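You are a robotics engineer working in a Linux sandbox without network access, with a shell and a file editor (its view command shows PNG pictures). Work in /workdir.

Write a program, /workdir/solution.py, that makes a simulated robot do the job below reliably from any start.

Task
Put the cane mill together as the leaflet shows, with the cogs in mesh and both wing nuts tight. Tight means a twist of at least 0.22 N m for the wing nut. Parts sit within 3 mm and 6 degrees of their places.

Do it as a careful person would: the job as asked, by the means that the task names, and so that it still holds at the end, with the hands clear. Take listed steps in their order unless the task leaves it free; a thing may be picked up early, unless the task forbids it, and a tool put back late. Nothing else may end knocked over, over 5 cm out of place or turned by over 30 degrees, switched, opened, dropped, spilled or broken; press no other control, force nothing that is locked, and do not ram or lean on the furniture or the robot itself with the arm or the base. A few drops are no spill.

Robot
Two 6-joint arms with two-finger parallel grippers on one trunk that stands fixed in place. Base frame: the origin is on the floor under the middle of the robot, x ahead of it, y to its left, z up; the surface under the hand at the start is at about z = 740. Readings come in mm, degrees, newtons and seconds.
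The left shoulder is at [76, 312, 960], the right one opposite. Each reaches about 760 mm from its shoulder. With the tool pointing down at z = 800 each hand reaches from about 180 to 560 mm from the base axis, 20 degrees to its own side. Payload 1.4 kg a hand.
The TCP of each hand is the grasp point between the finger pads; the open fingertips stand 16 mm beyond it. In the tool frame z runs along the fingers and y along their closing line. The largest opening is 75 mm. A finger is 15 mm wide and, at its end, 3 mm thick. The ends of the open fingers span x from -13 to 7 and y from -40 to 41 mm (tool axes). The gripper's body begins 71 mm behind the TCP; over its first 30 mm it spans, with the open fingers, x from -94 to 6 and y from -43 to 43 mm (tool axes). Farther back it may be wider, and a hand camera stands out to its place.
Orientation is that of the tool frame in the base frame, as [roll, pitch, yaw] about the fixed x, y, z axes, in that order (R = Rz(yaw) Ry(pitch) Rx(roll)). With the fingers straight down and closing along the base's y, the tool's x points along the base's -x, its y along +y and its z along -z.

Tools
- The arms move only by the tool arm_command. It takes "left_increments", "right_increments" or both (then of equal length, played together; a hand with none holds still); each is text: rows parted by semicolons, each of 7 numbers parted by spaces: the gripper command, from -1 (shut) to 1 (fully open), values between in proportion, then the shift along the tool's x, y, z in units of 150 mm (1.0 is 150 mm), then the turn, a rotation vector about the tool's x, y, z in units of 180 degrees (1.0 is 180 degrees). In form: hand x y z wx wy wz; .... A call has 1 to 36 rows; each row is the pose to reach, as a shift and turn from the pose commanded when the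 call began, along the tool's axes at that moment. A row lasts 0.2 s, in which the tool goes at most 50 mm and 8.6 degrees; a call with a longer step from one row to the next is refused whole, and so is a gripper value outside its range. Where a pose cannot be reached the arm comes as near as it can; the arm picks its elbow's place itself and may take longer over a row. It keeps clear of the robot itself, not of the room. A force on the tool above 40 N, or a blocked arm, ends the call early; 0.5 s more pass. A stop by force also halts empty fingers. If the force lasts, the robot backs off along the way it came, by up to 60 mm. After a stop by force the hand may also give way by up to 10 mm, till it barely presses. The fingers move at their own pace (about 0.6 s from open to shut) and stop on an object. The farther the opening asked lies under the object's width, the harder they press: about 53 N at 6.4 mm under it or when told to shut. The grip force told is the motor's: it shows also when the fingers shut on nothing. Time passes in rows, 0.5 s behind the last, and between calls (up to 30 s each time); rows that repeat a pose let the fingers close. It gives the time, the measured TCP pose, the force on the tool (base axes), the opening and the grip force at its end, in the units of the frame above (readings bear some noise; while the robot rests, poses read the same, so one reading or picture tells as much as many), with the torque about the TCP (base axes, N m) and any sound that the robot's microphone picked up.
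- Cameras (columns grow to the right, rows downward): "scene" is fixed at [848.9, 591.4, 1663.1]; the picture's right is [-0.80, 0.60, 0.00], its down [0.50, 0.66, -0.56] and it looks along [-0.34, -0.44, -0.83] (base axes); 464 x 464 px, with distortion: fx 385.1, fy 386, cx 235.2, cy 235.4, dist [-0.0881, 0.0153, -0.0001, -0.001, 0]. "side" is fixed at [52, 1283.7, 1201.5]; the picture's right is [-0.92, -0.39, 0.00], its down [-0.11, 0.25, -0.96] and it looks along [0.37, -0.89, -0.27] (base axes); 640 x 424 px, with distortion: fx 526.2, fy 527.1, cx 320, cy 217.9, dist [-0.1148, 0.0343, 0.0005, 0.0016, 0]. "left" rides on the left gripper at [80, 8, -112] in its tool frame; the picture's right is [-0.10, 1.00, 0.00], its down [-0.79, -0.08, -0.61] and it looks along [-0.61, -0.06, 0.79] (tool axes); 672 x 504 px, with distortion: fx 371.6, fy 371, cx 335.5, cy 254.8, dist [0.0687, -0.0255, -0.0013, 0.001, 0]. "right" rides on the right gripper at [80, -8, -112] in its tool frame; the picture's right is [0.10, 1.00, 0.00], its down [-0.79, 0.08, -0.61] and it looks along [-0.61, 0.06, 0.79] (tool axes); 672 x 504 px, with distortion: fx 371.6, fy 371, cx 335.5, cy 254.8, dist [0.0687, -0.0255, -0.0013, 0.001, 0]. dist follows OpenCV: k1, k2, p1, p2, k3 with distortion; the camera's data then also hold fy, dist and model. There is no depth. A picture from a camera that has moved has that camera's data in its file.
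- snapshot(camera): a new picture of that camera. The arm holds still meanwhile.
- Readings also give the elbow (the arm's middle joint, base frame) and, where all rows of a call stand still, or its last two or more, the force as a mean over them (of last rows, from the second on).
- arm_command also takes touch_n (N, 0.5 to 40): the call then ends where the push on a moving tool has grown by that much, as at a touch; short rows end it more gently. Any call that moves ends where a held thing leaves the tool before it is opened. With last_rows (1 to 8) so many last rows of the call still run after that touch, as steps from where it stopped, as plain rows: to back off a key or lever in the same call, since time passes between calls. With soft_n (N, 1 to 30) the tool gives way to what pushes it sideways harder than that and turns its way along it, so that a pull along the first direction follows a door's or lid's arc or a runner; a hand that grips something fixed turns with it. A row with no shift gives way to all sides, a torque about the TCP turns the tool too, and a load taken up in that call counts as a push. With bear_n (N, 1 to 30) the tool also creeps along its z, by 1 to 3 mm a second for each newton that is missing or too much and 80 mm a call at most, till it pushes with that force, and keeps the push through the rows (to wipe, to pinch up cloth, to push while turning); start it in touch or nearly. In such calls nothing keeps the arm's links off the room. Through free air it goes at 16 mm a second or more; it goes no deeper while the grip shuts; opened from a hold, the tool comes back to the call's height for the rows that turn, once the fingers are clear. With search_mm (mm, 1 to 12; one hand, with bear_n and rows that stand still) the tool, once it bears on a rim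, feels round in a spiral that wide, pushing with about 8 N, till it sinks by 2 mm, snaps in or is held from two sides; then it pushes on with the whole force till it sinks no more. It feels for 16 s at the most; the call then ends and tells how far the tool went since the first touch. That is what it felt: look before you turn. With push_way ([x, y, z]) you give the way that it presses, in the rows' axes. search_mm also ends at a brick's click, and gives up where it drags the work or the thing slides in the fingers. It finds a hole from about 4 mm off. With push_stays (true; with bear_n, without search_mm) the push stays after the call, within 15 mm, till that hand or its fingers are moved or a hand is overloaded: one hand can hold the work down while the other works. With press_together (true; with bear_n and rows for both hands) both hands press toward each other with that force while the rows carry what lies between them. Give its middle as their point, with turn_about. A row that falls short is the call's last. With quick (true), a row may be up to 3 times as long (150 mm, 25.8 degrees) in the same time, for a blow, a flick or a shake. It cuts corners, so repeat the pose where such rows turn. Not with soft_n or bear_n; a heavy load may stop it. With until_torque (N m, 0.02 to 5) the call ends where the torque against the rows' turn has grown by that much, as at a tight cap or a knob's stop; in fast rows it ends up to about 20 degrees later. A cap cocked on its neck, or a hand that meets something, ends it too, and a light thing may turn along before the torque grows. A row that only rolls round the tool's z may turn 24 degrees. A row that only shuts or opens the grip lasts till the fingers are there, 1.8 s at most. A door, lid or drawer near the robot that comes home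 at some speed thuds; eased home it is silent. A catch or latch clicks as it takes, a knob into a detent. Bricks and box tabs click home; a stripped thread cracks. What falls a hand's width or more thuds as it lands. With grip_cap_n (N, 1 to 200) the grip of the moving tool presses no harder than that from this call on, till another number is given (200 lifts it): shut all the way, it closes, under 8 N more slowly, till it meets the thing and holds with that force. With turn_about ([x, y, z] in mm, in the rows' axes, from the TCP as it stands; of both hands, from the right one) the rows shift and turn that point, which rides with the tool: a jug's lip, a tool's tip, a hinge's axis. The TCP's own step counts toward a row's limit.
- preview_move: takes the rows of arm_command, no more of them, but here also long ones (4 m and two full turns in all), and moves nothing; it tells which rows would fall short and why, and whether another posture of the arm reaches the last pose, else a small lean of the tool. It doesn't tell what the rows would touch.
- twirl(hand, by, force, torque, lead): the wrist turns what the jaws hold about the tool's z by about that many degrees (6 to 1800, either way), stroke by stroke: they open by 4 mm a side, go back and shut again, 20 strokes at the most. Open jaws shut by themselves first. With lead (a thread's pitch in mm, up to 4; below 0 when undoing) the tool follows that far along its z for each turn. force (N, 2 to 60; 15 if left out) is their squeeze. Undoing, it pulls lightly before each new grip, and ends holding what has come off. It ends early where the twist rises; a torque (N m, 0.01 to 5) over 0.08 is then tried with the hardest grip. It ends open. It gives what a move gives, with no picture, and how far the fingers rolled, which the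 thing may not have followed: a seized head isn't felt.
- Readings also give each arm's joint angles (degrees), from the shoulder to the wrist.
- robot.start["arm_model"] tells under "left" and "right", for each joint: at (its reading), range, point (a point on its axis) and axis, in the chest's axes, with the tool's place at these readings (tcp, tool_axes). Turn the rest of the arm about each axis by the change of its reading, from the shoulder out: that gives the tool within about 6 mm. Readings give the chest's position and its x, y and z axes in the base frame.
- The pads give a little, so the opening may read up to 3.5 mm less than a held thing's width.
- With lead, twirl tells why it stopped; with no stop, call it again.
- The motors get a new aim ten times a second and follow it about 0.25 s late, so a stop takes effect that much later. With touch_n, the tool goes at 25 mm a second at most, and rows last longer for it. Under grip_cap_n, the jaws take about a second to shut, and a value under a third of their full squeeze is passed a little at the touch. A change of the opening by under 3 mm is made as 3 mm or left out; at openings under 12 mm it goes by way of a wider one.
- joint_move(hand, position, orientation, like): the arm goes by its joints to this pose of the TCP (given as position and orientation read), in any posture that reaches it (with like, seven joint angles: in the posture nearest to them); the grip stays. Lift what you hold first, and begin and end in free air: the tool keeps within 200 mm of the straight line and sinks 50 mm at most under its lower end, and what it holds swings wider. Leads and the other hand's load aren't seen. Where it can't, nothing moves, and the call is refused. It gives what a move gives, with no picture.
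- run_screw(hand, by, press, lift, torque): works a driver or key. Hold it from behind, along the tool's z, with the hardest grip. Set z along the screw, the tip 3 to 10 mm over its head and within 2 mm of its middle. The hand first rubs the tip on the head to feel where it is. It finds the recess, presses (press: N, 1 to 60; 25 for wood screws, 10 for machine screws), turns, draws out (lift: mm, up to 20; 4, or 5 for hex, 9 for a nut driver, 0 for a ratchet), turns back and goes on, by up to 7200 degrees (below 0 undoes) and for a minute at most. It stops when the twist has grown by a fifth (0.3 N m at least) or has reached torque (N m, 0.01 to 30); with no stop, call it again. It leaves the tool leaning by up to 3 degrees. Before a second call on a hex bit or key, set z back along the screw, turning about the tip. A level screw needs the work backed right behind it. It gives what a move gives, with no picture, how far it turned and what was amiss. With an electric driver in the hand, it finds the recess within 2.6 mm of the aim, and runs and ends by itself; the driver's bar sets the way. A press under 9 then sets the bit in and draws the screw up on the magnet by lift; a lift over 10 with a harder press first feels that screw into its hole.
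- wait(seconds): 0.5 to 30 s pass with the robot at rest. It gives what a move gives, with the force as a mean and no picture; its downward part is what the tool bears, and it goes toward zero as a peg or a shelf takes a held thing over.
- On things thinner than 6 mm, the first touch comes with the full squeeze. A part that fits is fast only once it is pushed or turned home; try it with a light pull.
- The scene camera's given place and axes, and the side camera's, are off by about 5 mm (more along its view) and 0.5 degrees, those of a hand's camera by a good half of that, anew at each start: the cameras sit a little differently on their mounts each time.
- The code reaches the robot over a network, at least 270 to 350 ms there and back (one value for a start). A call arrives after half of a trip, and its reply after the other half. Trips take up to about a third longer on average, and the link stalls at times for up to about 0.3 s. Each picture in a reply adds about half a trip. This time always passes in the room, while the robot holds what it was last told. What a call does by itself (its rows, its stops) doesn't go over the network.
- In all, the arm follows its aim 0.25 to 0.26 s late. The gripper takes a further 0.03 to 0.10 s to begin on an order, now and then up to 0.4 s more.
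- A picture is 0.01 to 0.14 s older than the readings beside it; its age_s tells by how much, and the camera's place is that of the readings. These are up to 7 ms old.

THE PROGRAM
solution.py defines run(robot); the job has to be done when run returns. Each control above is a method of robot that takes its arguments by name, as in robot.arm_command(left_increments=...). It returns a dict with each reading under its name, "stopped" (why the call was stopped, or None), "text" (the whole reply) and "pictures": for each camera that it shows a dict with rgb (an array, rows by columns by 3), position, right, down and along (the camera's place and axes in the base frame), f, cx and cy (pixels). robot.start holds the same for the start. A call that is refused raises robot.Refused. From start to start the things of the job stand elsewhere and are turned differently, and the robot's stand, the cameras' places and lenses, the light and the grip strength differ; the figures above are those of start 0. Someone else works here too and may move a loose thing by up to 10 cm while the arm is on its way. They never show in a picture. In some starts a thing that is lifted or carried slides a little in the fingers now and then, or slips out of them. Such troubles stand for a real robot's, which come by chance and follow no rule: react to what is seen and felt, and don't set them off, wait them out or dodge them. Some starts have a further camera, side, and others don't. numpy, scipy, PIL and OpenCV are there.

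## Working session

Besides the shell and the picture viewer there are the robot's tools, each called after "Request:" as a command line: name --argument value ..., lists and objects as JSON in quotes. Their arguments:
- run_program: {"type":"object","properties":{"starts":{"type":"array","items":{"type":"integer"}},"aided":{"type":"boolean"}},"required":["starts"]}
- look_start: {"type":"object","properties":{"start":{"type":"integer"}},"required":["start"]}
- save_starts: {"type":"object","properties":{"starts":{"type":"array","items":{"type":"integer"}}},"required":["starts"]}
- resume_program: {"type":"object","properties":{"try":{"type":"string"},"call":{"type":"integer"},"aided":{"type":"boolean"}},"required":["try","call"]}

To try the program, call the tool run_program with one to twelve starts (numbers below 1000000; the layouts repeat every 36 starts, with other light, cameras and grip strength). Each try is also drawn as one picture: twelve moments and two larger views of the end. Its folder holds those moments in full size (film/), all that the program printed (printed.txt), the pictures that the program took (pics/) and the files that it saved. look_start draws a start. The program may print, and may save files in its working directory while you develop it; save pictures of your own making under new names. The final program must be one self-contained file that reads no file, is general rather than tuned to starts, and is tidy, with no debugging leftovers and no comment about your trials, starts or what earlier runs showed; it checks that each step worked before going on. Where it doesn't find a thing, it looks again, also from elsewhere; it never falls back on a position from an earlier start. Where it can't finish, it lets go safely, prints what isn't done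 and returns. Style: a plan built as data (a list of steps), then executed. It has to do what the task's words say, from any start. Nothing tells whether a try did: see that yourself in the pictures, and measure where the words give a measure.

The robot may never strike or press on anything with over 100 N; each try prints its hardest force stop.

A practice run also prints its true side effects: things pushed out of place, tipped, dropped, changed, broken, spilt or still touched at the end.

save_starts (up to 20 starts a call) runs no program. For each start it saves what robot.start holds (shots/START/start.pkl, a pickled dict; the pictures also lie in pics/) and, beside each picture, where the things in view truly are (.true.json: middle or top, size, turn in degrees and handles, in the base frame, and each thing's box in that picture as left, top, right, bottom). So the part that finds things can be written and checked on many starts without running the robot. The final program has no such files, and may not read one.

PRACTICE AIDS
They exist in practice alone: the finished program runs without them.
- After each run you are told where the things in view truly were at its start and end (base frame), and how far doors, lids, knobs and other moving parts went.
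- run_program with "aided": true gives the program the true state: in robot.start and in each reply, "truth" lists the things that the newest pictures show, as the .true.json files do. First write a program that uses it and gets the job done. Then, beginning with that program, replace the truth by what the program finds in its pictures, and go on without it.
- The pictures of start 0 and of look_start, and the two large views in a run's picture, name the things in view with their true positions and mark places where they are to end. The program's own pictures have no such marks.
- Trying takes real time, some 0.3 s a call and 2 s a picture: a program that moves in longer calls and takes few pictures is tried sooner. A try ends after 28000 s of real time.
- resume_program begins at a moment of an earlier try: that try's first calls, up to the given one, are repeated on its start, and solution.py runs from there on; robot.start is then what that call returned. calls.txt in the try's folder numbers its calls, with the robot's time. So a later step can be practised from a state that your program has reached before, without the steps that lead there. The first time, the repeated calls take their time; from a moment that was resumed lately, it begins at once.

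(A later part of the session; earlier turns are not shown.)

```bash
cd /workdir; cat src/h_cell.py src/i_survey.py
```

```text
# ------------------------------------------------------------------------------ the workplace

LANDMARKS = ("post", "guide", "beam")


class Cell:
    """Both arms and all that stands on the table: safe ways to move, and looking at things."""

    def __init__(self, robot):
        self.robot, self.things, self.missing, self.bed, self.built = robot, [], [], None, {}
        self.dice = np.random.default_rng(0)
        self.arms = {name: Arm(robot, name) for name in ("left", "right")}

    def other(self, arm):
        return self.arms["right" if arm.side > 0 else "left"]

    def nearest(self, point):
        return self.arms["left" if point[1] > 0 else "right"]

    def loose(self, kind):
        """The things of this kind that are not built in yet."""
        return [thing for thing in self.things if thing.kind == kind and not thing.seat]

    def besides(self, *things):
        return [thing for thing in self.things if thing not in things]

    def clearances(self, arm, postures, obstacles=None, opening=None, load=None, tips=True):
        """For each posture, how near the arm and its load come to the obstacles (40 mm at the most).

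        Without tips, the ends of the fingers count as 6 mm higher: they may come close to what is under them.
        """
        balls = [arm.balls(posture, arm.width if opening is None else opening, load) for posture in postures]
        centres, radii = np.array([ball[0] for ball in balls]), balls[0][1]
        if not tips:
            for ball, posture in zip(centres, postures):
                ends = np.linalg.norm(ball - arm.tool_at(posture).p, axis=1) < 55
                ball[ends, 2] = np.maximum(ball[ends, 2], ball[ends, 2].min() + 6)
        gaps = np.minimum(centres[..., 2] - radii - TABLE, 40)
        reach = (radii + 40)[:, None]
        low, high = centres - reach, centres + reach
        lowest, highest = low.min((0, 1)), high.max((0, 1))
        for thing in self.besides(arm.held) + self.other(arm).limbs() if obstacles is None else obstacles:
            corners = thing.pose(thing.model.corners)
            least, most = corners.min(0), corners.max(0)
            if (lowest < most).all() and (highest > least).all():
                near = (low < most).all(2) & (high > least).all(2)
                apart = thing.model.gaps(thing.pose.inv()(centres[near])) - np.broadcast_to(radii, near.shape)[near]
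                gaps[near] = np.minimum(gaps[near], apart)
        return gaps.min(1)

    def way_out(self, arm, pose, opening=None):
        """The nearest pose with room all round, from which a straight slide leads to this one."""
        load, things = arm.load(), self.besides(arm.held)
        shifts = [vec(0, 0, rise) for rise in (0, 15, 30, 50, 75)]
        shifts += [rot_z(turned) @ vec(aside, 0, rise) for turned in range(0, 360, 45)
                   for aside, rise in ((18, 12), (36, 12), (56, 15))]
        found = []
        for shift in sorted(shifts, key=lambda shift: norm(shift * (1.3, 1.3, 1))):
            if arm.room(pose.shifted(shift)) > -2:
                postures = [arm.posture_for(pose.shifted(share * shift)) for share in np.linspace(0, 1, 5)]
                gaps = self.clearances(arm, postures, things, opening, load)
                if gaps.min() > min(gaps[0], 6) - 1:
                    found.append((gaps[-1] - 0.05 * norm(shift), shift))
                    if gaps[-1] > 16:
                        break
        return pose.shifted(max(found, key=lambda way: way[0])[1]) if found else pose

    def route(self, arm, goal, margin, opening):
        """The corners of a short way to the goal posture that keeps this far from everything, or None."""
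        load, ends = arm.load(), np.array([arm.posture, goal])
        end_places = np.array([arm.tool_at(end).p for end in ends])
        end_gaps = self.clearances(arm, ends, None, opening, load)

        def free(postures):
            away = np.linalg.norm([arm.tool_at(posture).p - end_places for posture in postures], axis=2)
            needed = np.minimum((end_gaps - 3 + away * margin / 200).min(1), margin)
            return self.clearances(arm, postures, None, opening, load) >= needed

        @functools.lru_cache(None)
        def clear(i, j):
            count = 3 + int(np.abs((corners[j] - corners[i]) * (9, 9, 7, 4, 3, 2)).sum() / 16)
            postures = np.linspace(corners[i], corners[j], count)
            return all(free(some).all() for some in (postures[count // 2::count], postures[::3], postures[1::3], postures[2::3]))

        shifts = [(0, 0, 30), (0, 0, 70), (0, 0, 130), (-70, 0, 20), (-70, 0, 90), (0, -50 * arm.side, 60), (0, 50 * arm.side, 60)]
        corners = [*ends, *[arm.posture_for(arm.tool_at(end).shifted(shift)) for end in ends for shift in shifts]]
        corners += [ends[0] + share * (goal - ends[0]) + (0, -back, bend, level * (back - bend), 0, 0)
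                    for share, level in ((0, 1), (0.3, 0.6), (0.5, 0.6), (0.7, 0.6), (1, 1))
                    for back, bend in ((8, 0), (18, 4), (30, 14), (45, 22))]
        corners += [corner + self.dice.normal(0, (10, 8, 12, 20, 15, 25)) for corner in corners * (margin < 20) * 2]
        corners = np.clip(corners, np.minimum(LOWEST, ends.min(0)), np.maximum(HIGHEST, ends.max(0)))
        if clear(0, 1):
            return corners[1:2]
        efforts = np.abs((corners[:, None] - corners) * (1.4, 1.6, 1.2, 1, 1, 1)).max(2) + 6
        efforts[:, ~free(corners)] = np.inf
        for _ in range(600):
            before, way = dijkstra(efforts, indices=0, return_predecessors=True)[1], [1]
            if before[1] < 0:
                break
            while way[0]:
                way.insert(0, before[way[0]])
            blocked = next((leg for leg in zip(way, way[1:]) if not clear(*leg)), None)
            if blocked is None:
                return corners[way[1:]]
            efforts[blocked] = np.inf
        return None

    def withdraw(self, arm):
        """Slides the hand out to where it has room."""
        for _ in range(3):
            out = self.way_out(arm, arm.tool)
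            if norm(out.p - arm.tool.p) < 1:
                break
            arm.slide(out, 50, learn=False)

    def make_way(self, arm, poses):
        """Sends the other arm off if it is where this one has to go."""
        postures, other = [arm.posture_for(pose) for pose in poses], self.other(arm)
        free = self.clearances(arm, postures, [], load=arm.load())
        if (self.clearances(arm, postures, other.limbs(), load=arm.load()) < np.minimum(free, 30)).any():
            self.park(other)

    def move(self, arm, pose, margins=(24, 14), **options):
        """Takes the hand to the pose round all that is in the way; tells whether there was a way."""
        self.withdraw(arm)
        arm.fix, arm.watching = Pose(), False
        for margin in margins:
            corners = self.route(arm, arm.posture_for(pose), margin, max(arm.width, options.get("opening", 0)))
            if corners is not None:
                stopped = arm.travel(corners, pace=0.8 if arm.held else 1.0, **options)
                if stopped:
                    raise Trouble(f"the {arm.name} arm was stopped: {stopped}")
                return True
        return False

    def go(self, arm, pose, **options):
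        """The same, with the other arm sent off if need be."""
        self.make_way(arm, [pose])
        if not self.move(arm, pose, (24,), **options):
            self.park(self.other(arm))
            if not self.move(arm, pose, (24, 14, 8), **options):
                raise Trouble(f"there is no clear way for the {arm.name} arm")

    def park(self, arm):
        """Takes the arm out of the other one's way."""
        if arm.side * arm.tool.p[1] < 330:
            self.move(arm, Pose((370, 400 * arm.side, TABLE + 230), aimed(0, 5)), (24, 14, 8))
        arm.watching = False

    def picture(self, arm):
        """A new view from this hand, in which the other arm is known to hide things."""
        view = arm.snapshot()
        view.screens += [(limb.model, view.pose.inv() @ limb.pose, 3) for limb in self.other(arm).limbs()]
        return view

    def face(self, arm, point, distance, pitch, swing=0.0):
        """A view of the point, as nearly from this distance and side as is safe."""
        self.park(self.other(arm))
        changes = itertools.product((0, 20, -20, 45, -45), (0, 10, -10, 20, 35), (0, 0.15, 0.3, 0.6, -0.2))
        for more_swing, more_pitch, farther in sorted(changes, key=lambda c: norm(np.multiply(c, (1, 1.5, 120)))):
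            pose = arm.facing(point, distance * (1 + farther), pitch + more_pitch, swing + more_swing)
            if arm.room(pose) > 2 and self.clearances(arm, [arm.posture_for(pose)])[0] > 25:
                self.go(arm, pose, rest=2)
                return self.look(arm)[0] if self.bed else self.picture(arm)
        raise Trouble(f"the {arm.name} camera cannot get a view")

    def watch(self, arm, poses, sights):
        """Places the other hand's camera where it shows the sights (things) while this arm goes to the poses."""
        eye = self.other(arm)
        limbs = [limb for pose in [*poses, arm.tool] for limb in arm.limbs(arm.posture_for(pose))]
        scene, view = self.besides(arm.held) + limbs[:3], View(eye.first_picture)
        view.screens = [(hand_model(75), eye.mount.inv(), 1.5)]
        middle = np.mean([thing.pose(thing.model.middle) for thing in sights], 0)

        def worth(pose):
            view.pose = pose @ eye.mount
            seen = [visible_edges(view, thing, scene)[2].sum() + 2 for thing in [self.bed, *sights]]
            return np.exp(np.log(seen).mean()) / norm(view.pose.p - middle) ** 1.5

        def clear(pose):
            return self.clearances(eye, [eye.posture_for(pose)], self.things + limbs, 75)[0] > 35

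        places = [eye.facing(middle, distance, pitch, swing) for distance in (230, 270, 320, 380)
                  for pitch in range(5, 60, 10) for swing in (-60, -40, -20, 0, 20, 40, 60)]
        ranked = sorted((pose for pose in places if eye.room(pose) > 3), key=worth, reverse=True)
        best = next(filter(clear, ranked), None)
        if best is None:
            self.park(eye)
        elif not (eye.watching and clear(eye.tool) and worth(eye.tool) > 0.7 * worth(best)):
            eye.watching = self.move(eye, best, opening=75, rest=2)

    def look(self, arm, unsure=None):
        """Takes pictures at the mill and corrects by them the poses of the hands and of the held thing.

        Also corrects those of the unsure things, each within its spread.
        """
        arms, held, unsure = [arm] + [self.other(arm)] * self.other(arm).watching, arm.held, dict(unsure or {})
        views = [self.picture(one) for one in arms]
        marks = [self.bed] + [thing for thing in self.things if thing.seat and thing.kind in LANDMARKS]
        cameras = {view: loose(3, 3, 3, 0.5, 0.5, 0.5) for view in views}
        if held:
            held.pose = arm.tool @ arm.grasp
            cameras[held] = loose(0, 0, 0, 0, 0, 0)
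        fit(views, marks, self.things, cameras, (8, 6, 4, 3, 2, 1.5), held)
        if held:
            find_slide(views, held, self.things, arm.tool.R)
            unsure[held] = loose(1.2, 0.5, 1.2, 0.3, 1.5, 1, axes=arm.tool.R)
        marks += [thing for thing in unsure if thing not in marks]
        fit(views, marks, self.things, cameras | unsure, (4, 3, 3, 2, 2, 1.5, 1, 1, 1), held)
        for one, view in zip(arms, views):
            one.correct(view)
        if held:
            arm.grasp = arm.tool.inv() @ held.pose
        return views


def find_slide(views, thing, scene, tool_axes):
    """Moves a held thing to where the views show it, if it has slid or swung in the fingers."""
    start, found = thing.pose, []
    for drop, reach in ((0, 2), (4, 8), (18, 10)):
        thing.pose = start.shifted(-drop * UP)
        scope = np.c_[np.r_[reach * UP, 0, 0, 0], np.r_[np.cross(tool_axes[:, 1], UP) * (1 + reach / 4), 0, 0, 0],
                      np.r_[0, 0, 0, tool_axes[:, 1] * (1 + reach / 2)]]
        score = search(views, thing, scene, scope, (6, 4, 2) if drop else (4, 2))
        found.append((score - 0.06 * (drop > 0), thing.pose if drop else start))
    thing.pose = max(found, key=lambda pair: pair[0])[1]


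# -------------------------------------------------------------------------- the first survey

def rough_bed(views):
    """The bed's pose, from the green that the views show at the height of its top."""
    spacing = 3.0
    xs, ys = np.arange(200, 900, spacing), np.arange(-450, 450, spacing)
    grid = np.stack([*np.meshgrid(xs, ys, indexing="ij"), np.full((len(xs), len(ys)), TABLE + BED_HEIGHT)], -1)
    votes = np.zeros(grid.shape[:2], np.float32)
    for view in views:
        seen = view.shows(grid.reshape(-1, 3)).reshape(votes.shape)
        votes += seen * (sample(view.likeness("bed"), view.project(grid)[0]) - 0.4)
    patch = np.stack(np.meshgrid(*[np.arange(-60, 61) * spacing] * 2, [-1.0], indexing="ij"), -1).reshape(-1, 3)
    found = []
    for yaw in np.arange(-140, -39, 2.0):
        gaps = MODELS["bed"].gaps(patch @ rot_z(yaw)).reshape(121, 121)
        stencil = (1.0 * (gaps < 0) - 0.5 * ((gaps > 6) & (gaps < 24))).astype(np.float32)
        match = cv2.filter2D(votes, -1, stencil / (gaps < 0).sum(), borderType=cv2.BORDER_CONSTANT)
        found.append((match.max(), *grid[np.unravel_index(match.argmax(), match.shape)], yaw))
    score, *place = max(found)
    return upright(*place), score


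def sight_bed(view):
    """The bed's pose in the camera's frame and how exactly the view tells it, or None."""
    rough = rough_bed([view])[0]
    for along in (0, -25, -50, -75, 25, 50):
        bed = Thing("bed", rough @ upright(along, 0, 0))
        scope = np.c_[loose(14, 14, 0, 5, 5, 4), np.r_[0.06 * (bed.pose.p - view.pose.p), 0, 0, 0]]
        search([view], bed, [], scope, (10, 10, 6, 6, 4, 4))
        fit([view], [bed], [], {bed: loose(6, 6, 6, 3, 3, 2)}, (5, 4, 4, 3, 3, 2))
        told = fit([view], [bed], [], {bed: loose(6, 6, 6, 3, 3, 2)}, (3, 2, 1.5, 1, 1, 1))[bed]
        support, count = edge_support([view], bed, [])
        if support > 0.7 and count > 100:
            return view.pose.inv() @ bed.pose, told
    return None


def calibrate(arms, sightings, bed):
    """Finds both arms' errors and the bed's pose from sightings (arm, posture, seen pose, told)."""
    size = len(USUAL_ERRORS)

    def unpack(amounts):
        errors = {arm: USUAL_ERRORS + ERROR_SIZES * amounts[k * size:][:size] for k, arm in enumerate(arms)}
        return errors, bed.nudged(loose(30, 30, 0, 0, 0, 5) @ amounts[-3:])

    weights = []
    for arm, posture, _, told in sightings:
        places, axes, _ = chain(posture)
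        play = np.vstack([np.radians(lever_rates(places + arm.shoulder, axes, bed.p)), axes.T]) * PLAY
        doubt = 4 * np.linalg.inv(told + 1e-3 * np.eye(6)) + play @ play.T + np.diag([0.1] * 3 + [0.002] * 3)
        weights.append(np.linalg.inv(np.linalg.cholesky(doubt)))

    def misses(amounts):
        errors, pose = unpack(amounts)
        found = [weight @ (arm.tool_at(posture, errors[arm]) @ arm.mount @ seen).minus(pose)
                 for (arm, posture, seen, _), weight in zip(sightings, weights)]
        return np.concatenate([miss / (1 + (miss / 3) ** 2) ** 0.25 for miss in found] + [amounts])

    best = least_squares(misses, np.zeros(len(arms) * size + 3), ftol=1e-4)
    errors, pose = unpack(best.x)
    for arm in arms:
        arm.errors = errors[arm]
    return pose


def get_bearings(cell):
    """Finds the bed and, by looking at it from several sides, the errors of both arms."""
    unknown = Model(box((280, 900), (-650, 650), (0, 155)), box((680, 950), (-350, 450), (0, 290)))
    cell.things = [Thing("unknown", Pose((0, 0, TABLE)), unknown)]
    for arm in cell.arms.values():
        arm.find_mount()
        if arm.tool.p[2] < TABLE + 200:
            arm.travel([arm.posture + (0, -12, 0, 12, 0, 0)])
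        cell.park(arm)
    pose, score = rough_bed([View(picture) for picture in cell.robot.start["pictures"].values()])
    if score < 0.3:
        pose = upright(500, 0, TABLE + BED_HEIGHT, -90)
    sightings, views = [], []
    for arm in cell.arms.values():
        count = 0
        for distance, pitch, swing, aside in ((360, 5, 15, 0), (260, 25, -20, 0), (270, 12, 50, 0), (380, 10, 0, 90),
                                              (380, 10, 0, -90), (300, 20, 20, 0), (300, 0, -10, 0)):
            view = cell.face(arm, pose((aside, -30, 0)), distance, pitch, swing * arm.side)
            views.append((arm, view, arm.stand))
            sighting = sight_bed(view)
            if sighting:
                sightings.append((arm, arm.stand, *sighting))
                pose = calibrate(list(cell.arms.values()), sightings, pose)
                count += 1
            if count == 3:
                break
        else:
            raise Trouble("the bed is not to be seen")
        for ahead, aside, pitch in ((700, 330, 22), (600, 370, 12), (500, 300, 4), (400, 380, -5), (340, 300, -10)):
            views.append((arm, cell.face(arm, vec(ahead, aside * arm.side, TABLE), 360, pitch), arm.stand))
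        cell.park(arm)
    for arm, view, posture in views:
        view.pose = arm.tool_at(posture) @ arm.mount
    cell.bed = Thing("bed", pose)
    cell.things = [cell.bed]
    return [view for _, view, _ in views]


# What lies on the table, in the order in which it is looked for: kind, number, height of its foot.
STOCK = (("side roller", 3, 6), ("post", 2, 0), ("beam", 1, 0), ("guide", 1, 0), ("crank", 1, 0), ("grip", 1, 0),
         ("strainer", 1, 0), ("bush", 6, 0), ("wing nut", 2, 0))


def find_rack(rollers):
    """The rack in which the rollers stand in a row."""
    places = np.array([roller.pose.p[:2] for roller in rollers])
    along = np.linalg.svd(places - places.mean(0))[2][0]
    return Thing("rack", upright(*places.mean(0), TABLE, np.degrees(np.arctan2(*along[::-1]))))


def find_drive(cell, views):
    """Tells the drive roller by the longer end of its shaft."""
    end = Model(Round(5.5, 118, 145, weights=(0, 1, 0)))

    def length(roller):
        supports = []
        for view in sorted(views, key=lambda view: -visibility(view, Thing("end", roller.pose, end), cell.things))[:3]:
            thing = Thing("side roller", roller.pose)
            pin_down(view, thing, cell.besides(roller), 6, 15)
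            thing = Thing("end", thing.pose, end)
            fit([view], [thing], [], {thing: loose(1, 1, 0, 0, 0, 0)}, (2, 1.5, 1))
            supports.append(edge_support([view], thing, [])[0])
        return np.mean(supports)

    drive = max(cell.loose("side roller"), key=length)
    drive.kind, drive.model = "drive roller", MODELS["drive roller"]
    return drive


def find_square(cell, roller):
    """Finds how the square end of the drive roller is turned, which its teeth leave open."""
    top, others, spins = roller.pose((0, 0, 110)), cell.besides(roller), (0, 30, -30)
    supports = np.zeros(len(spins))
    for count, swing in enumerate((-25, 20, -5, 45)):
        view = cell.face(cell.nearest(top), top, 180, 25, swing + cell.dice.uniform(-8, 8))
        seen = Thing(roller.kind, roller.pose)
        pin_down(view, seen, others, 5, 8, DEPTHS[:3])
        for k, spin in enumerate(spins):
            square = Thing("square", seen.pose @ upright(0, 0, 0, spin), Model(SQUARE_END))
            fit([view], [square], others, {square: loose(1, 1, 1.5, 0, 0, 3)}, (4, 3, 2, 1.5, 1, 1))
            supports[k] += edge_support([view], square, others)[0]
        note("square end", tuple(supports), seen.pose.minus(roller.pose))
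        if count and np.diff(np.sort(supports))[-1] > 0.2:
            break
    roller.pose = roller.pose @ upright(0, 0, 0, spins[supports.argmax()] + seen.pose.minus(roller.pose)[5])


def survey(cell):
    """Finds the bed and all the parts, looking from more places while any is missing."""
    views = get_bearings(cell)
    cell.things += [Thing("leaflet", pose) for pose in colour_peaks(views, "leaflet", Pose(), cell.things)[:1]]
    for kind, count, foot in STOCK:
        cell.things += detect(views, kind, upright(0, 0, foot), cell.things, count)
        cell.missing += [Thing(kind, None) for _ in range(count - len(cell.loose(kind)))]
        if kind == "side roller":
            find_missing(cell)
            cell.things.append(find_rack(cell.loose(kind)))
    find_missing(cell)
    find_square(cell, find_drive(cell, views))


# ------------------------------------------------------------- looking for what has gone astray

def find_lie(views, thing, scene):
    """Finds in which stance, or how askew, a thing lies about its place; returns how well the views show it."""
    body, second, known = thing.model.body, views[1].pose, thing.pose
    middle, starts, found = known(body.middle), [(known, 0, 0), (known, 12, 1)], []
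    for stance in STANCES[thing.kind]:
        for spin in range(0, PERIODS.get(thing.kind, 30) if abs(stance.R[2, 2]) > 0.99 else 360, 30):
            pose = upright(0, 0, ground(scene, middle[None])[0], spin) @ stance
            starts += [(pose.shifted((middle - pose(body.middle)) * (1, 1, 0)), 12, askew) for askew in (0, 1)]
    for start, shift, askew in starts:
        thing.pose, views[1].pose = start, second
        if shift:
            search(views, thing, scene, loose(shift, shift, 4 + 8 * askew, 12 * askew, 12 * askew, 15), (10, 6, 4, 2))
        fit(views, [thing], scene, {thing: loose(3, 3, 3, *[1 + 6 * askew] * 2, 6), views[1]: loose(2, 2, 2, 0, 0, 0)},
            (6, 4, 3, 2, 1.5, 1, 1))
        support = np.mean([confirmation(view, thing, scene) for view in views]) - clash(thing, scene) * (shift > 0)
        outline = np.mean([overlap(view, thing, scene) for view in views])
        found.append((support + 0.6 * outline - 0.06 * askew + 0.03 * (shift == 0), support, thing.pose, outline))
    _, support, thing.pose, outline = max(found, key=lambda result: result[0])
    note("examined", thing.kind, tuple([support, outline]), thing.pose.p, thing.pose.tilt, thing.pose.R[:, 2], *[(f[1], f[3], round(f[2].tilt)) for f in sorted(found, key=lambda f: -f[0])[1:5]])
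    return support


def examine(cell, thing):
    """Looks at a thing from near and from two sides and finds how it lies; tells whether it is there at all."""
    middle = thing.pose(thing.model.body.middle)
    views = [cell.face(cell.nearest(middle), middle, 170 + thing.model.radius, pitch, swing + cell.dice.uniform(-15, 15))
             for pitch, swing in ((5, -30), (25, 30))]
    return find_lie(views, thing, cell.besides(thing)) > 0.33


def candidates(cell, lost):
    """Things that may be the lost one: where it last was or may have dropped into, round about, all over the table."""
    near, views, refuted = (lost.pose or cell.bed.pose).p[:2], [], []
    for pose in lost.haunts or [lost.pose] * bool(lost.pose):
        if norm(pose.p[:2] - near) < 30:
            yield Thing(lost.kind, pose)
    spots = sorted(itertools.product((380, 640), (-430, -150, 150, 430)), key=lambda spot: norm(spot - near))
    for spot in [near, (near + lost.haunts[0].p[:2]) / 2 if lost.haunts else near, *spots, *spots]:
        point = vec(*spot, TABLE)
        views.append(cell.face(cell.nearest(point), point, 330, 5, cell.dice.uniform(-40, 40)))
        found = [thing for stance in STANCES[lost.kind]
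                 for thing in detect(views[-2:], lost.kind, stance, cell.things + refuted, 1)]
        note("sought", point, *[(thing.support, *thing.pose.p, thing.pose.tilt) for thing in found])
        for thing in sorted(found, key=lambda thing: -thing.support):
            if not clash(thing, [cell.bed] + refuted):
                refuted.append(Thing(thing.kind, thing.pose))
                yield thing


def find_missing(cell):
    """Finds each part that has gone astray or has not been seen yet."""
    while cell.missing:
        for thing in candidates(cell, cell.missing[0]):
            cell.things.append(thing)
            with contextlib.suppress(Trouble):
                if examine(cell, thing):
                    break
            cell.things.remove(thing)
        else:
            raise Trouble(f"the {cell.missing[0].kind} is nowhere to be seen")
        del cell.missing[0]
```

```bash
cd /workdir; cat src/j_grasp.py src/k_put.py
```

```text
# ---------------------------------------------------------------------------- taking a thing

END, TIP, PAD = (0, 0, 13), (0, 0, 9), (-3, 0, 1)       # places between the fingers, in the tool's frame
SQUARE, LENGTHWISE, CROSSWISE = (0, 90, 180, 270), (0, 180), (90, 270)


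class Grip(NamedTuple):
    """A way to hold a thing: its point lies at the pad, across the width. A rough one will not do for fitting."""
    point: tuple
    width: float
    pad: tuple
    headings: tuple = tuple(range(0, 360, 10))      # of the hand, in the thing's frame
    cost: float = 0.0
    rough: bool = False
    bank: float = 0.0                               # at 90 degrees, the fingers close along the thing's axis

    def tool(self, heading, pitch):
        """The tool's pose in the thing's frame."""
        R = aimed(heading, pitch, self.bank)
        return Pose(self.point - R @ self.pad, R)


def end_to_end(length, pad=TIP):
    """The grips on both ends of a thing that lies on its side."""
    return [Grip((0, 0, length / 2), length, pad, cost=4, rough=True, bank=bank) for bank in (-90, 90)]


GRIPS = {
    "bush": [Grip((0, 0, 17), 28, TIP), Grip((0, 0, 14.5), 28, TIP, cost=2, rough=True),
             Grip((0, 0, 3), 19.5, TIP, cost=3, rough=True), *end_to_end(19)],
    "side roller": [Grip((0, 0, 104), 12, PAD), Grip((0, 0, 48), 44, TIP, cost=3, rough=True)],
    "drive roller": [Grip((0, 0, 106), 12, PAD), Grip((0, 0, 48), 44, TIP, cost=3, rough=True)],
    "post": [Grip((0, 0, 56), 30, PAD, SQUARE), Grip((0, 0, 68), 30, PAD, SQUARE, 1), Grip((0, 0, 60), 30, TIP, SQUARE, 3),
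             Grip((0, 0, 41), 30, TIP, SQUARE, 3, True)],
    "beam": [Grip((x, 0, 11), 44, TIP, LENGTHWISE, abs(x) / 6, abs(x) > 20) for x in (0, -15, 15, -35, 35, -60, 60)],
    "guide": [Grip((0, 0, 48), 66, PAD, CROSSWISE), Grip((0, 0, 48), 14, PAD, LENGTHWISE),
              *[Grip((0, y, 45), 66, TIP, CROSSWISE, 3, True) for y in (-3, 3)], *end_to_end(62, END)],
    "strainer": [Grip((0, 0, 18), 44, TIP), Grip((0, 0, 21), 44, TIP, cost=1), Grip((0, 0, 8), 44, TIP, cost=3, rough=True),
                 *end_to_end(24, (0, 0, 22))],
    "crank": [Grip((0, 0, 14), 26, TIP, LENGTHWISE), Grip((0, 0, 22.5), 26, TIP, CROSSWISE, 2),
              Grip((60, 0, 9), 15.4, TIP, LENGTHWISE, 3), Grip((0, 0, 20), 26, END, CROSSWISE, 4, True), *end_to_end(23)],
    "grip": [Grip((0, 0, 26), 25, PAD), Grip((0, 0, 28), 25, TIP, cost=3), *end_to_end(46)],
    "wing nut": [Grip((0, 0, 10), 16.4, TIP, LENGTHWISE), *end_to_end(11, END),
                 *[Grip((0, y, 15), 43, END, CROSSWISE, 7, True) for y in (-3, 0, 3)]],
}


class Hold(NamedTuple):
    """A plan for one hand to carry a thing: the tool in the thing's frame, and where the thing goes."""
    cost: float
    arm: Arm
    thing: Thing
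    grip: Grip
    tool: Pose
    goal: Pose
    final: bool = True      # not to a stop on the way


def gape(width, spare):
    return min(75.0, width + 2 * spare)


def plan_hold(cell, arm, thing, start, goal, step=None):
    """The best way for this arm to carry the thing from start to the goal: a step's place, or one on the table.

    A thing that has to be tipped on the way to the table may be let go while it still leans.
    """
    rise, let_go = (max(step.entry, step.via[2]), step.let_go) if step else (20.0, 0.0)
    ends, others = (start, goal.shifted(UP * let_go)), cell.besides(thing)

    @functools.lru_cache(None)
    def strain(end, grip, heading, pitch):
        R = ends[end].R @ aimed(heading, pitch, grip.bank)
        if abs(R[2, 1]) > (0.12 if end else 0.45) or R[2, 2] > -0.3 or R[2, 0] > 0.65:
            return np.inf
        tool = ends[end] @ grip.tool(heading, pitch)
        *_, lean, roll = unchain(tool.shifted(-arm.shoulder))
        if abs(roll) > HIGHEST[5] + 5:
            return np.inf
        room = min(arm.room(tool.shifted(UP * height)) for height in (0, rise + 18 - let_go if end else 50))
        awkward = abs(roll) / 40 + abs(lean) / 25 + 2.2 * abs(R[2, 0] / R[2, 2]) + 20 * abs(R[2, 1])
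        return np.inf if room < 1 else 30 / (room + 1) + awkward

    @functools.lru_cache(None)
    def squeeze(end, grip, heading, pitch):
        tool, own = grip.tool(heading, pitch), hand_balls(2 * round(gape(grip.width, 5 if end else 8) / 2), arm.side)
        for height in (0,) if end else (0, 6, 12):
            points = tool(own[:, :3]) + height * start.R[2]
            if (thing.model.gaps(points) - own[:, 3] - 6 * (own[:, 2] < -60)).min() < 1:
                return np.inf
        postures = [arm.posture_for((ends[end] @ tool).shifted(UP * height)) for height in (0, 12, 25, 45)]
        opening = gape(grip.width, 4 if end else 8)
        gap = cell.clearances(arm, postures, others, opening, tips=False).min()
        return np.inf if gap < 1.5 or cell.clearances(arm, postures[:1], others, opening)[0] < -2 else 24 / min(gap, 12) - 2

    slack = 0 if step or abs(start.tilt - goal.tilt) < 30 else LEANS.get(thing.kind, 0)
    ways, spins = [], range(0, 360, PERIODS.get(thing.kind, 10))
    for grip in [grip for grip in GRIPS[thing.kind] if not (step and grip.rough)]:
        for heading, pitch in itertools.product(grip.headings, [0] if grip.bank else range(-180, 180, 5)):
            first = grip.cost + strain(0, grip, heading, pitch)
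            for spin, lean in itertools.product(spins, {0, slack, -slack}) if first < np.inf else ():
                cost = first + strain(1, grip, (heading + spin) % 360, pitch + lean) + 3 * bool(lean)
                ways += [(cost, grip, heading, pitch, spin, lean)] * int(cost < np.inf and not (lean and grip.bank))
    best, least = None, np.inf
    for cost, grip, heading, pitch, spin, lean in sorted(ways, key=lambda way: way[0]):
        if cost < least:
            cost += squeeze(0, grip, heading, pitch)
        if cost < least:
            cost += squeeze(1, grip, (heading + spin) % 360, pitch + lean)
        if cost < least:
            tool = grip.tool(heading, pitch)
            best, least = Hold(cost, arm, thing, grip, tool, goal @ grip.tool(heading + spin, pitch + lean) @ tool.inv()), cost
    return best


def cheapest(holds):
    return min(filter(None, holds), key=lambda hold: hold.cost, default=None)


def close_on(arm, goal):
    """From just over it, brings the open fingers to the goal pose."""
    arm.aim(TIP, goal, 1.5)
    for short in (2.0, 0.3, 0.0):
        if arm.tool(TIP)[2] - goal(TIP)[2] > 1.3:
            arm.sink(TIP, goal(TIP)[2] + short, free=short > 1)


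def seize(cell, hold):
    """Goes over the thing, looks at it from near and from nearer, and grips it."""
    arm, thing, width = hold.arm, hold.thing, hold.grip.width
    others, spin = cell.besides(thing), thing.kind in PERIODS or thing.pose.tilt > 45

    def over(height):
        return (thing.pose @ hold.tool).shifted(UP * height)

    cell.make_way(arm, [over(0)])
    cell.go(arm, cell.way_out(arm, over(60), gape(width, 14)), opening=gape(width, 14), rest=2)
    support = pin_down(cell.picture(arm), thing, others, 8, 8 * spin, DEPTHS)
    note("far", support, thing.pose.p)
    if support < 0.27:
        raise Lost(thing, "is not where it was")
    arm.slide(over(25), opening=gape(width, 8), rest=2)
    nearer = pin_down(cell.picture(arm), thing, others, 4, 3 * spin, DEPTHS[:3])
    note("near", nearer, thing.pose.p)
    if nearer < 0.45 * support:
        raise Lost(thing, "has been moved")
    arm.slide(over(10), 40, rest=2)
    close_on(arm, over(0))
    grasp = arm.tool.inv() @ thing.pose
    arm.grip(0, grip_cap_n=200)
    if abs(arm.width - width + 1) > 3.5:
        arm.slacken(gape(max(width, arm.width), 8))
        arm.slide(over(60), 40, learn=False)
        raise Lost(thing, "was missed by the fingers")
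    point = grasp(hold.grip.point)
    if len(hold.grip.headings) <= len(SQUARE) or hold.grip.bank:
        grasp = grasp.turned_about(point, turn(np.degrees(np.cross(grasp.R @ hold.tool.R[:, 1], (0, 1, 0)))))
    thing.haunts = [thing.pose, hold.goal]
    arm.held, arm.grasp, arm.span = thing, grasp.shifted((0, -point[1], 0)), arm.width


def lift(cell, arm):
    """Raises the held thing straight up until it is free of all others."""
    others, skin = cell.besides(arm.held), arm.tool(arm.load())
    for rise in (48, 70, 100, 130):
        if min(other.model.gaps(other.pose.inv()(skin + UP * rise)).min() for other in others) > 3:
            break
    arm.slide(arm.tool.shifted(UP * rise), 40, learn=False)


def let_go(cell, arm, pose):
    """Opens the fingers as far as there is room, and rises till the camera shows the thing."""
    thing, spares = arm.held, (10, 8, 6, 4)
    roomy = [cell.clearances(arm, [arm.posture], opening=gape(arm.width, spare), tips=False)[0] > 3 for spare in spares]
    arm.held, thing.pose, thing.haunts = None, pose, []
    arm.slacken(gape(arm.width, spares[np.argmax(roomy[:-1] + [True])]))
    top = thing.pose(thing.model.corners)[:, 2].max()
    arm.slide(arm.tool.shifted(UP * max(top + 30 - arm.tool.p[2], 25)), 50, rest=2, learn=False)


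# ----------------------------------------------------------------------------- fitting a part

class Step(NamedTuple):
    """One piece of work on one part."""
    name: str
    work: Callable
    kind: str
    place: Pose             # in the bed's frame
    entry: float = 0.0      # how far over its place the part begins to go in
    onto: tuple = ()        # the earlier steps whose parts it meets, from the first to the last
    via: tuple = (0, 0, 0)  # a point that it has to come by, counted from its place
    let_go: float = 0.0     # how far over its place it may be let go
    twist: float = 0.0      # how far it is turned to the right before it is let go
    hands: tuple = ("left", "right")


YAW_PLAY = {"post": 2.0, "side roller": 3.0, "drive roller": 1.5, "guide": 0.7, "beam": 0.3, "crank": 1.0}
TRIES = 10


def shifted_goal(cell, step, goal, which=0):
    """The goal, moved along with one of the parts that the thing has to meet."""
    if not step.onto:
        return goal
    part, mouth = cell.built[step.onto[which]], goal.p + UP * step.entry
    move = part.pose @ part.seat.inv()
    return goal.nudged(np.r_[(move(mouth) - mouth)[:2], 0, 0, 0, move.yaw * (step.kind == "crank")])


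def receivers(cell, step):
    """The parts that the step has to meet, and how far each may have moved."""
    parts = [cell.built[name] for name in step.onto]
    return {part: loose(0.5, 0.5, 0.3, *[0.05 if part.kind == "beam" else 0.4] * 2,
                        {"beam": 0.3, "bush": 0}.get(part.kind, 3)) for part in parts}


def lowest_hold(cell, arm, goal, entry):
    """How far over the goal the hand has to let go so that it touches nothing."""
    heights = np.arange(0, entry, 1.0)[:12]
    postures = [arm.posture_for(goal.shifted(UP * height) @ arm.grasp.inv()) for height in heights]
    return heights[np.argmax(np.r_[cell.clearances(arm, postures)[:-1] > 0, True])]


def feel_in(cell, arm, step, seat, count):
    """From just over its place, lowers the held thing into it; tells whether it got to the bottom.

    Each further try aims a little to another side, and the later ones also feel round for the hole.
    """
    mouth, goal, entry = shifted_goal(cell, step, seat), shifted_goal(cell, step, seat, -1), step.entry
    floor, outward = lowest_hold(cell, arm, goal, entry), (goal.p - arm.shoulder) * (1, 1, 0)
    offset = (0.4 * np.eye(3) + 0.7 * min(count, 2) * rot_z(137 * count - 137)) @ outward / norm(outward)

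    def height():
        return (arm.tool @ arm.grasp).p[2] - goal.p[2]

    def push(force):
        return Push(-force * UP, arm.grasp.p)

    miss = arm.aim(arm.grasp.p, mouth.shifted(offset + UP * entry) @ arm.grasp.inv(), 0.7, YAW_PLAY.get(step.kind))
    note("aimed", miss, floor, mouth)
    arm.sink(arm.grasp.p, goal.p[2] + entry - 3)
    note("sunk", mouth)
    arm.press(push(5))
    note("pressed", mouth)
    if count >= 3 and count % 2 and height() > entry - 4.5:
        arm.send([arm.sent] * 2, bear_n=4, search_mm=5, push_way=list(-arm.tool.R[2]))
        note("searched", mouth)
    for again, force in enumerate((3, 6, 6)):
        if again and floor + 4 < height() < entry - 4.5:
            cell.look(arm)
            note("stuck", goal)
            arm.slide(goal.shifted(UP * (height() + 2)) @ arm.grasp.inv(), 20, learn=False)
        if floor + 2 + 2 * (again > 1) < height() < entry - 4.5:
            arm.slide(goal.shifted(UP * (floor - 2)) @ arm.grasp.inv(), 45, push=push(force), learn=False)
            note("home", goal)
    return height() < min(floor + 4, entry - 4.5) and norm(((arm.tool @ arm.grasp).p - goal.p)[:2]) < 7


def bring(cell, arm, step, goal):
    """Carries the held thing to over its goal, with the other hand's camera looking on."""
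    via = cell.bed.pose.R @ (*step.via[:2], max(step.via[2], step.entry))
    ends = [goal.shifted(shift) @ arm.grasp.inv() for shift in (via + 22 * UP, 0 * UP)]
    cell.make_way(arm, ends)
    cell.go(arm, cell.way_out(arm, ends[0]), rest=2)
    cell.watch(arm, ends, [Thing(step.kind, goal.shifted(UP * (step.entry + 10))), *receivers(cell, step)])
    cell.look(arm)
    note("staged", goal)
    near = shifted_goal(cell, step, goal).shifted(via + 12 * UP) @ arm.grasp.inv()
    if any(step.via) or norm((arm.tool.p - near.p)[:2]) > 10:
        arm.slide(near, 30, rest=2, learn=False)


def in_place(cell, step, thing):
    """Whether the thing sits in the step's place; how it is turned counts where pegs or rods decide that."""
    miss = thing.pose.minus(shifted_goal(cell, step, cell.bed.pose @ step.place, -1))
    if step.twist:
        miss[2] = max(miss[2], 0) if miss[2] > -10 else miss[2]
    return (norm(miss[:3]) < 3.5 and thing.pose.tilt < 6
            and (thing.kind not in ("guide", "beam") or abs(wrap(miss[5], 180)) < 5))


def check_seat(cell, arm, thing, entry):
    """Looks where the thing that the arm has let go has come to rest."""
    views, goal, found = cell.look(arm), thing.pose, []
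    for rise, aside in ((0, 0), (4, 0), (8, 0), (entry, 0), (0, 18), (entry, 12)):
        thing.pose = goal.shifted(UP * rise)
        if aside:
            search(views, thing, cell.things, loose(aside, aside, 0, 0, 0, 10 * (thing.kind in PERIODS)), (10, 6, 4, 2))
        fit(views, [thing], cell.things, {thing: loose(1, 1, 2, 2, 2, 3 * (thing.kind in PERIODS))}, (4, 3, 2, 1.5, 1, 1))
        found.append((edge_support(views, thing, cell.things)[0] - 0.08 * (rise + aside > 0), thing.pose))
    support, thing.pose = max(found, key=lambda pair: pair[0])
    note("left", thing.pose.minus(goal), tuple(pair[0] for pair in found))
    if support < 0.36:
        thing.pose = goal
        raise Lost(thing, "is not to be seen in its place")


def put(cell, arm, step, seat):
    """Carries the held thing to its seat, fits it there, lets go and looks how it sits."""
    thing = arm.held
    bring(cell, arm, step, seat)
    for count in range(TRIES):
        arm.slide(shifted_goal(cell, step, seat).shifted(UP * (step.entry + 10)) @ arm.grasp.inv(), 30, rest=2, learn=False)
        cell.look(arm, receivers(cell, step))
        note("looked", shifted_goal(cell, step, seat), *[thing.pose.minus(thing.seat) for thing in receivers(cell, step)])
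        if feel_in(cell, arm, step, seat, count):
            break
        arm.slide(arm.tool.shifted(UP * (seat.p[2] + step.entry + 20 - (arm.tool @ arm.grasp).p[2])), 40, learn=False)
    else:
        raise Trouble(f"the {thing.kind} does not go into its place")
    goal = shifted_goal(cell, step, seat, -1)
    if step.twist:
        arm.follow(arm.arc(arm.tool, goal.p, -step.twist, 35), Push(-4 * UP, arm.grasp.p), learn=False)
        goal = Pose(goal.p, rot_z((arm.tool @ arm.grasp).yaw))
        note("twisted", goal)
    let_go(cell, arm, goal)
    check_seat(cell, arm, thing, step.entry)
```

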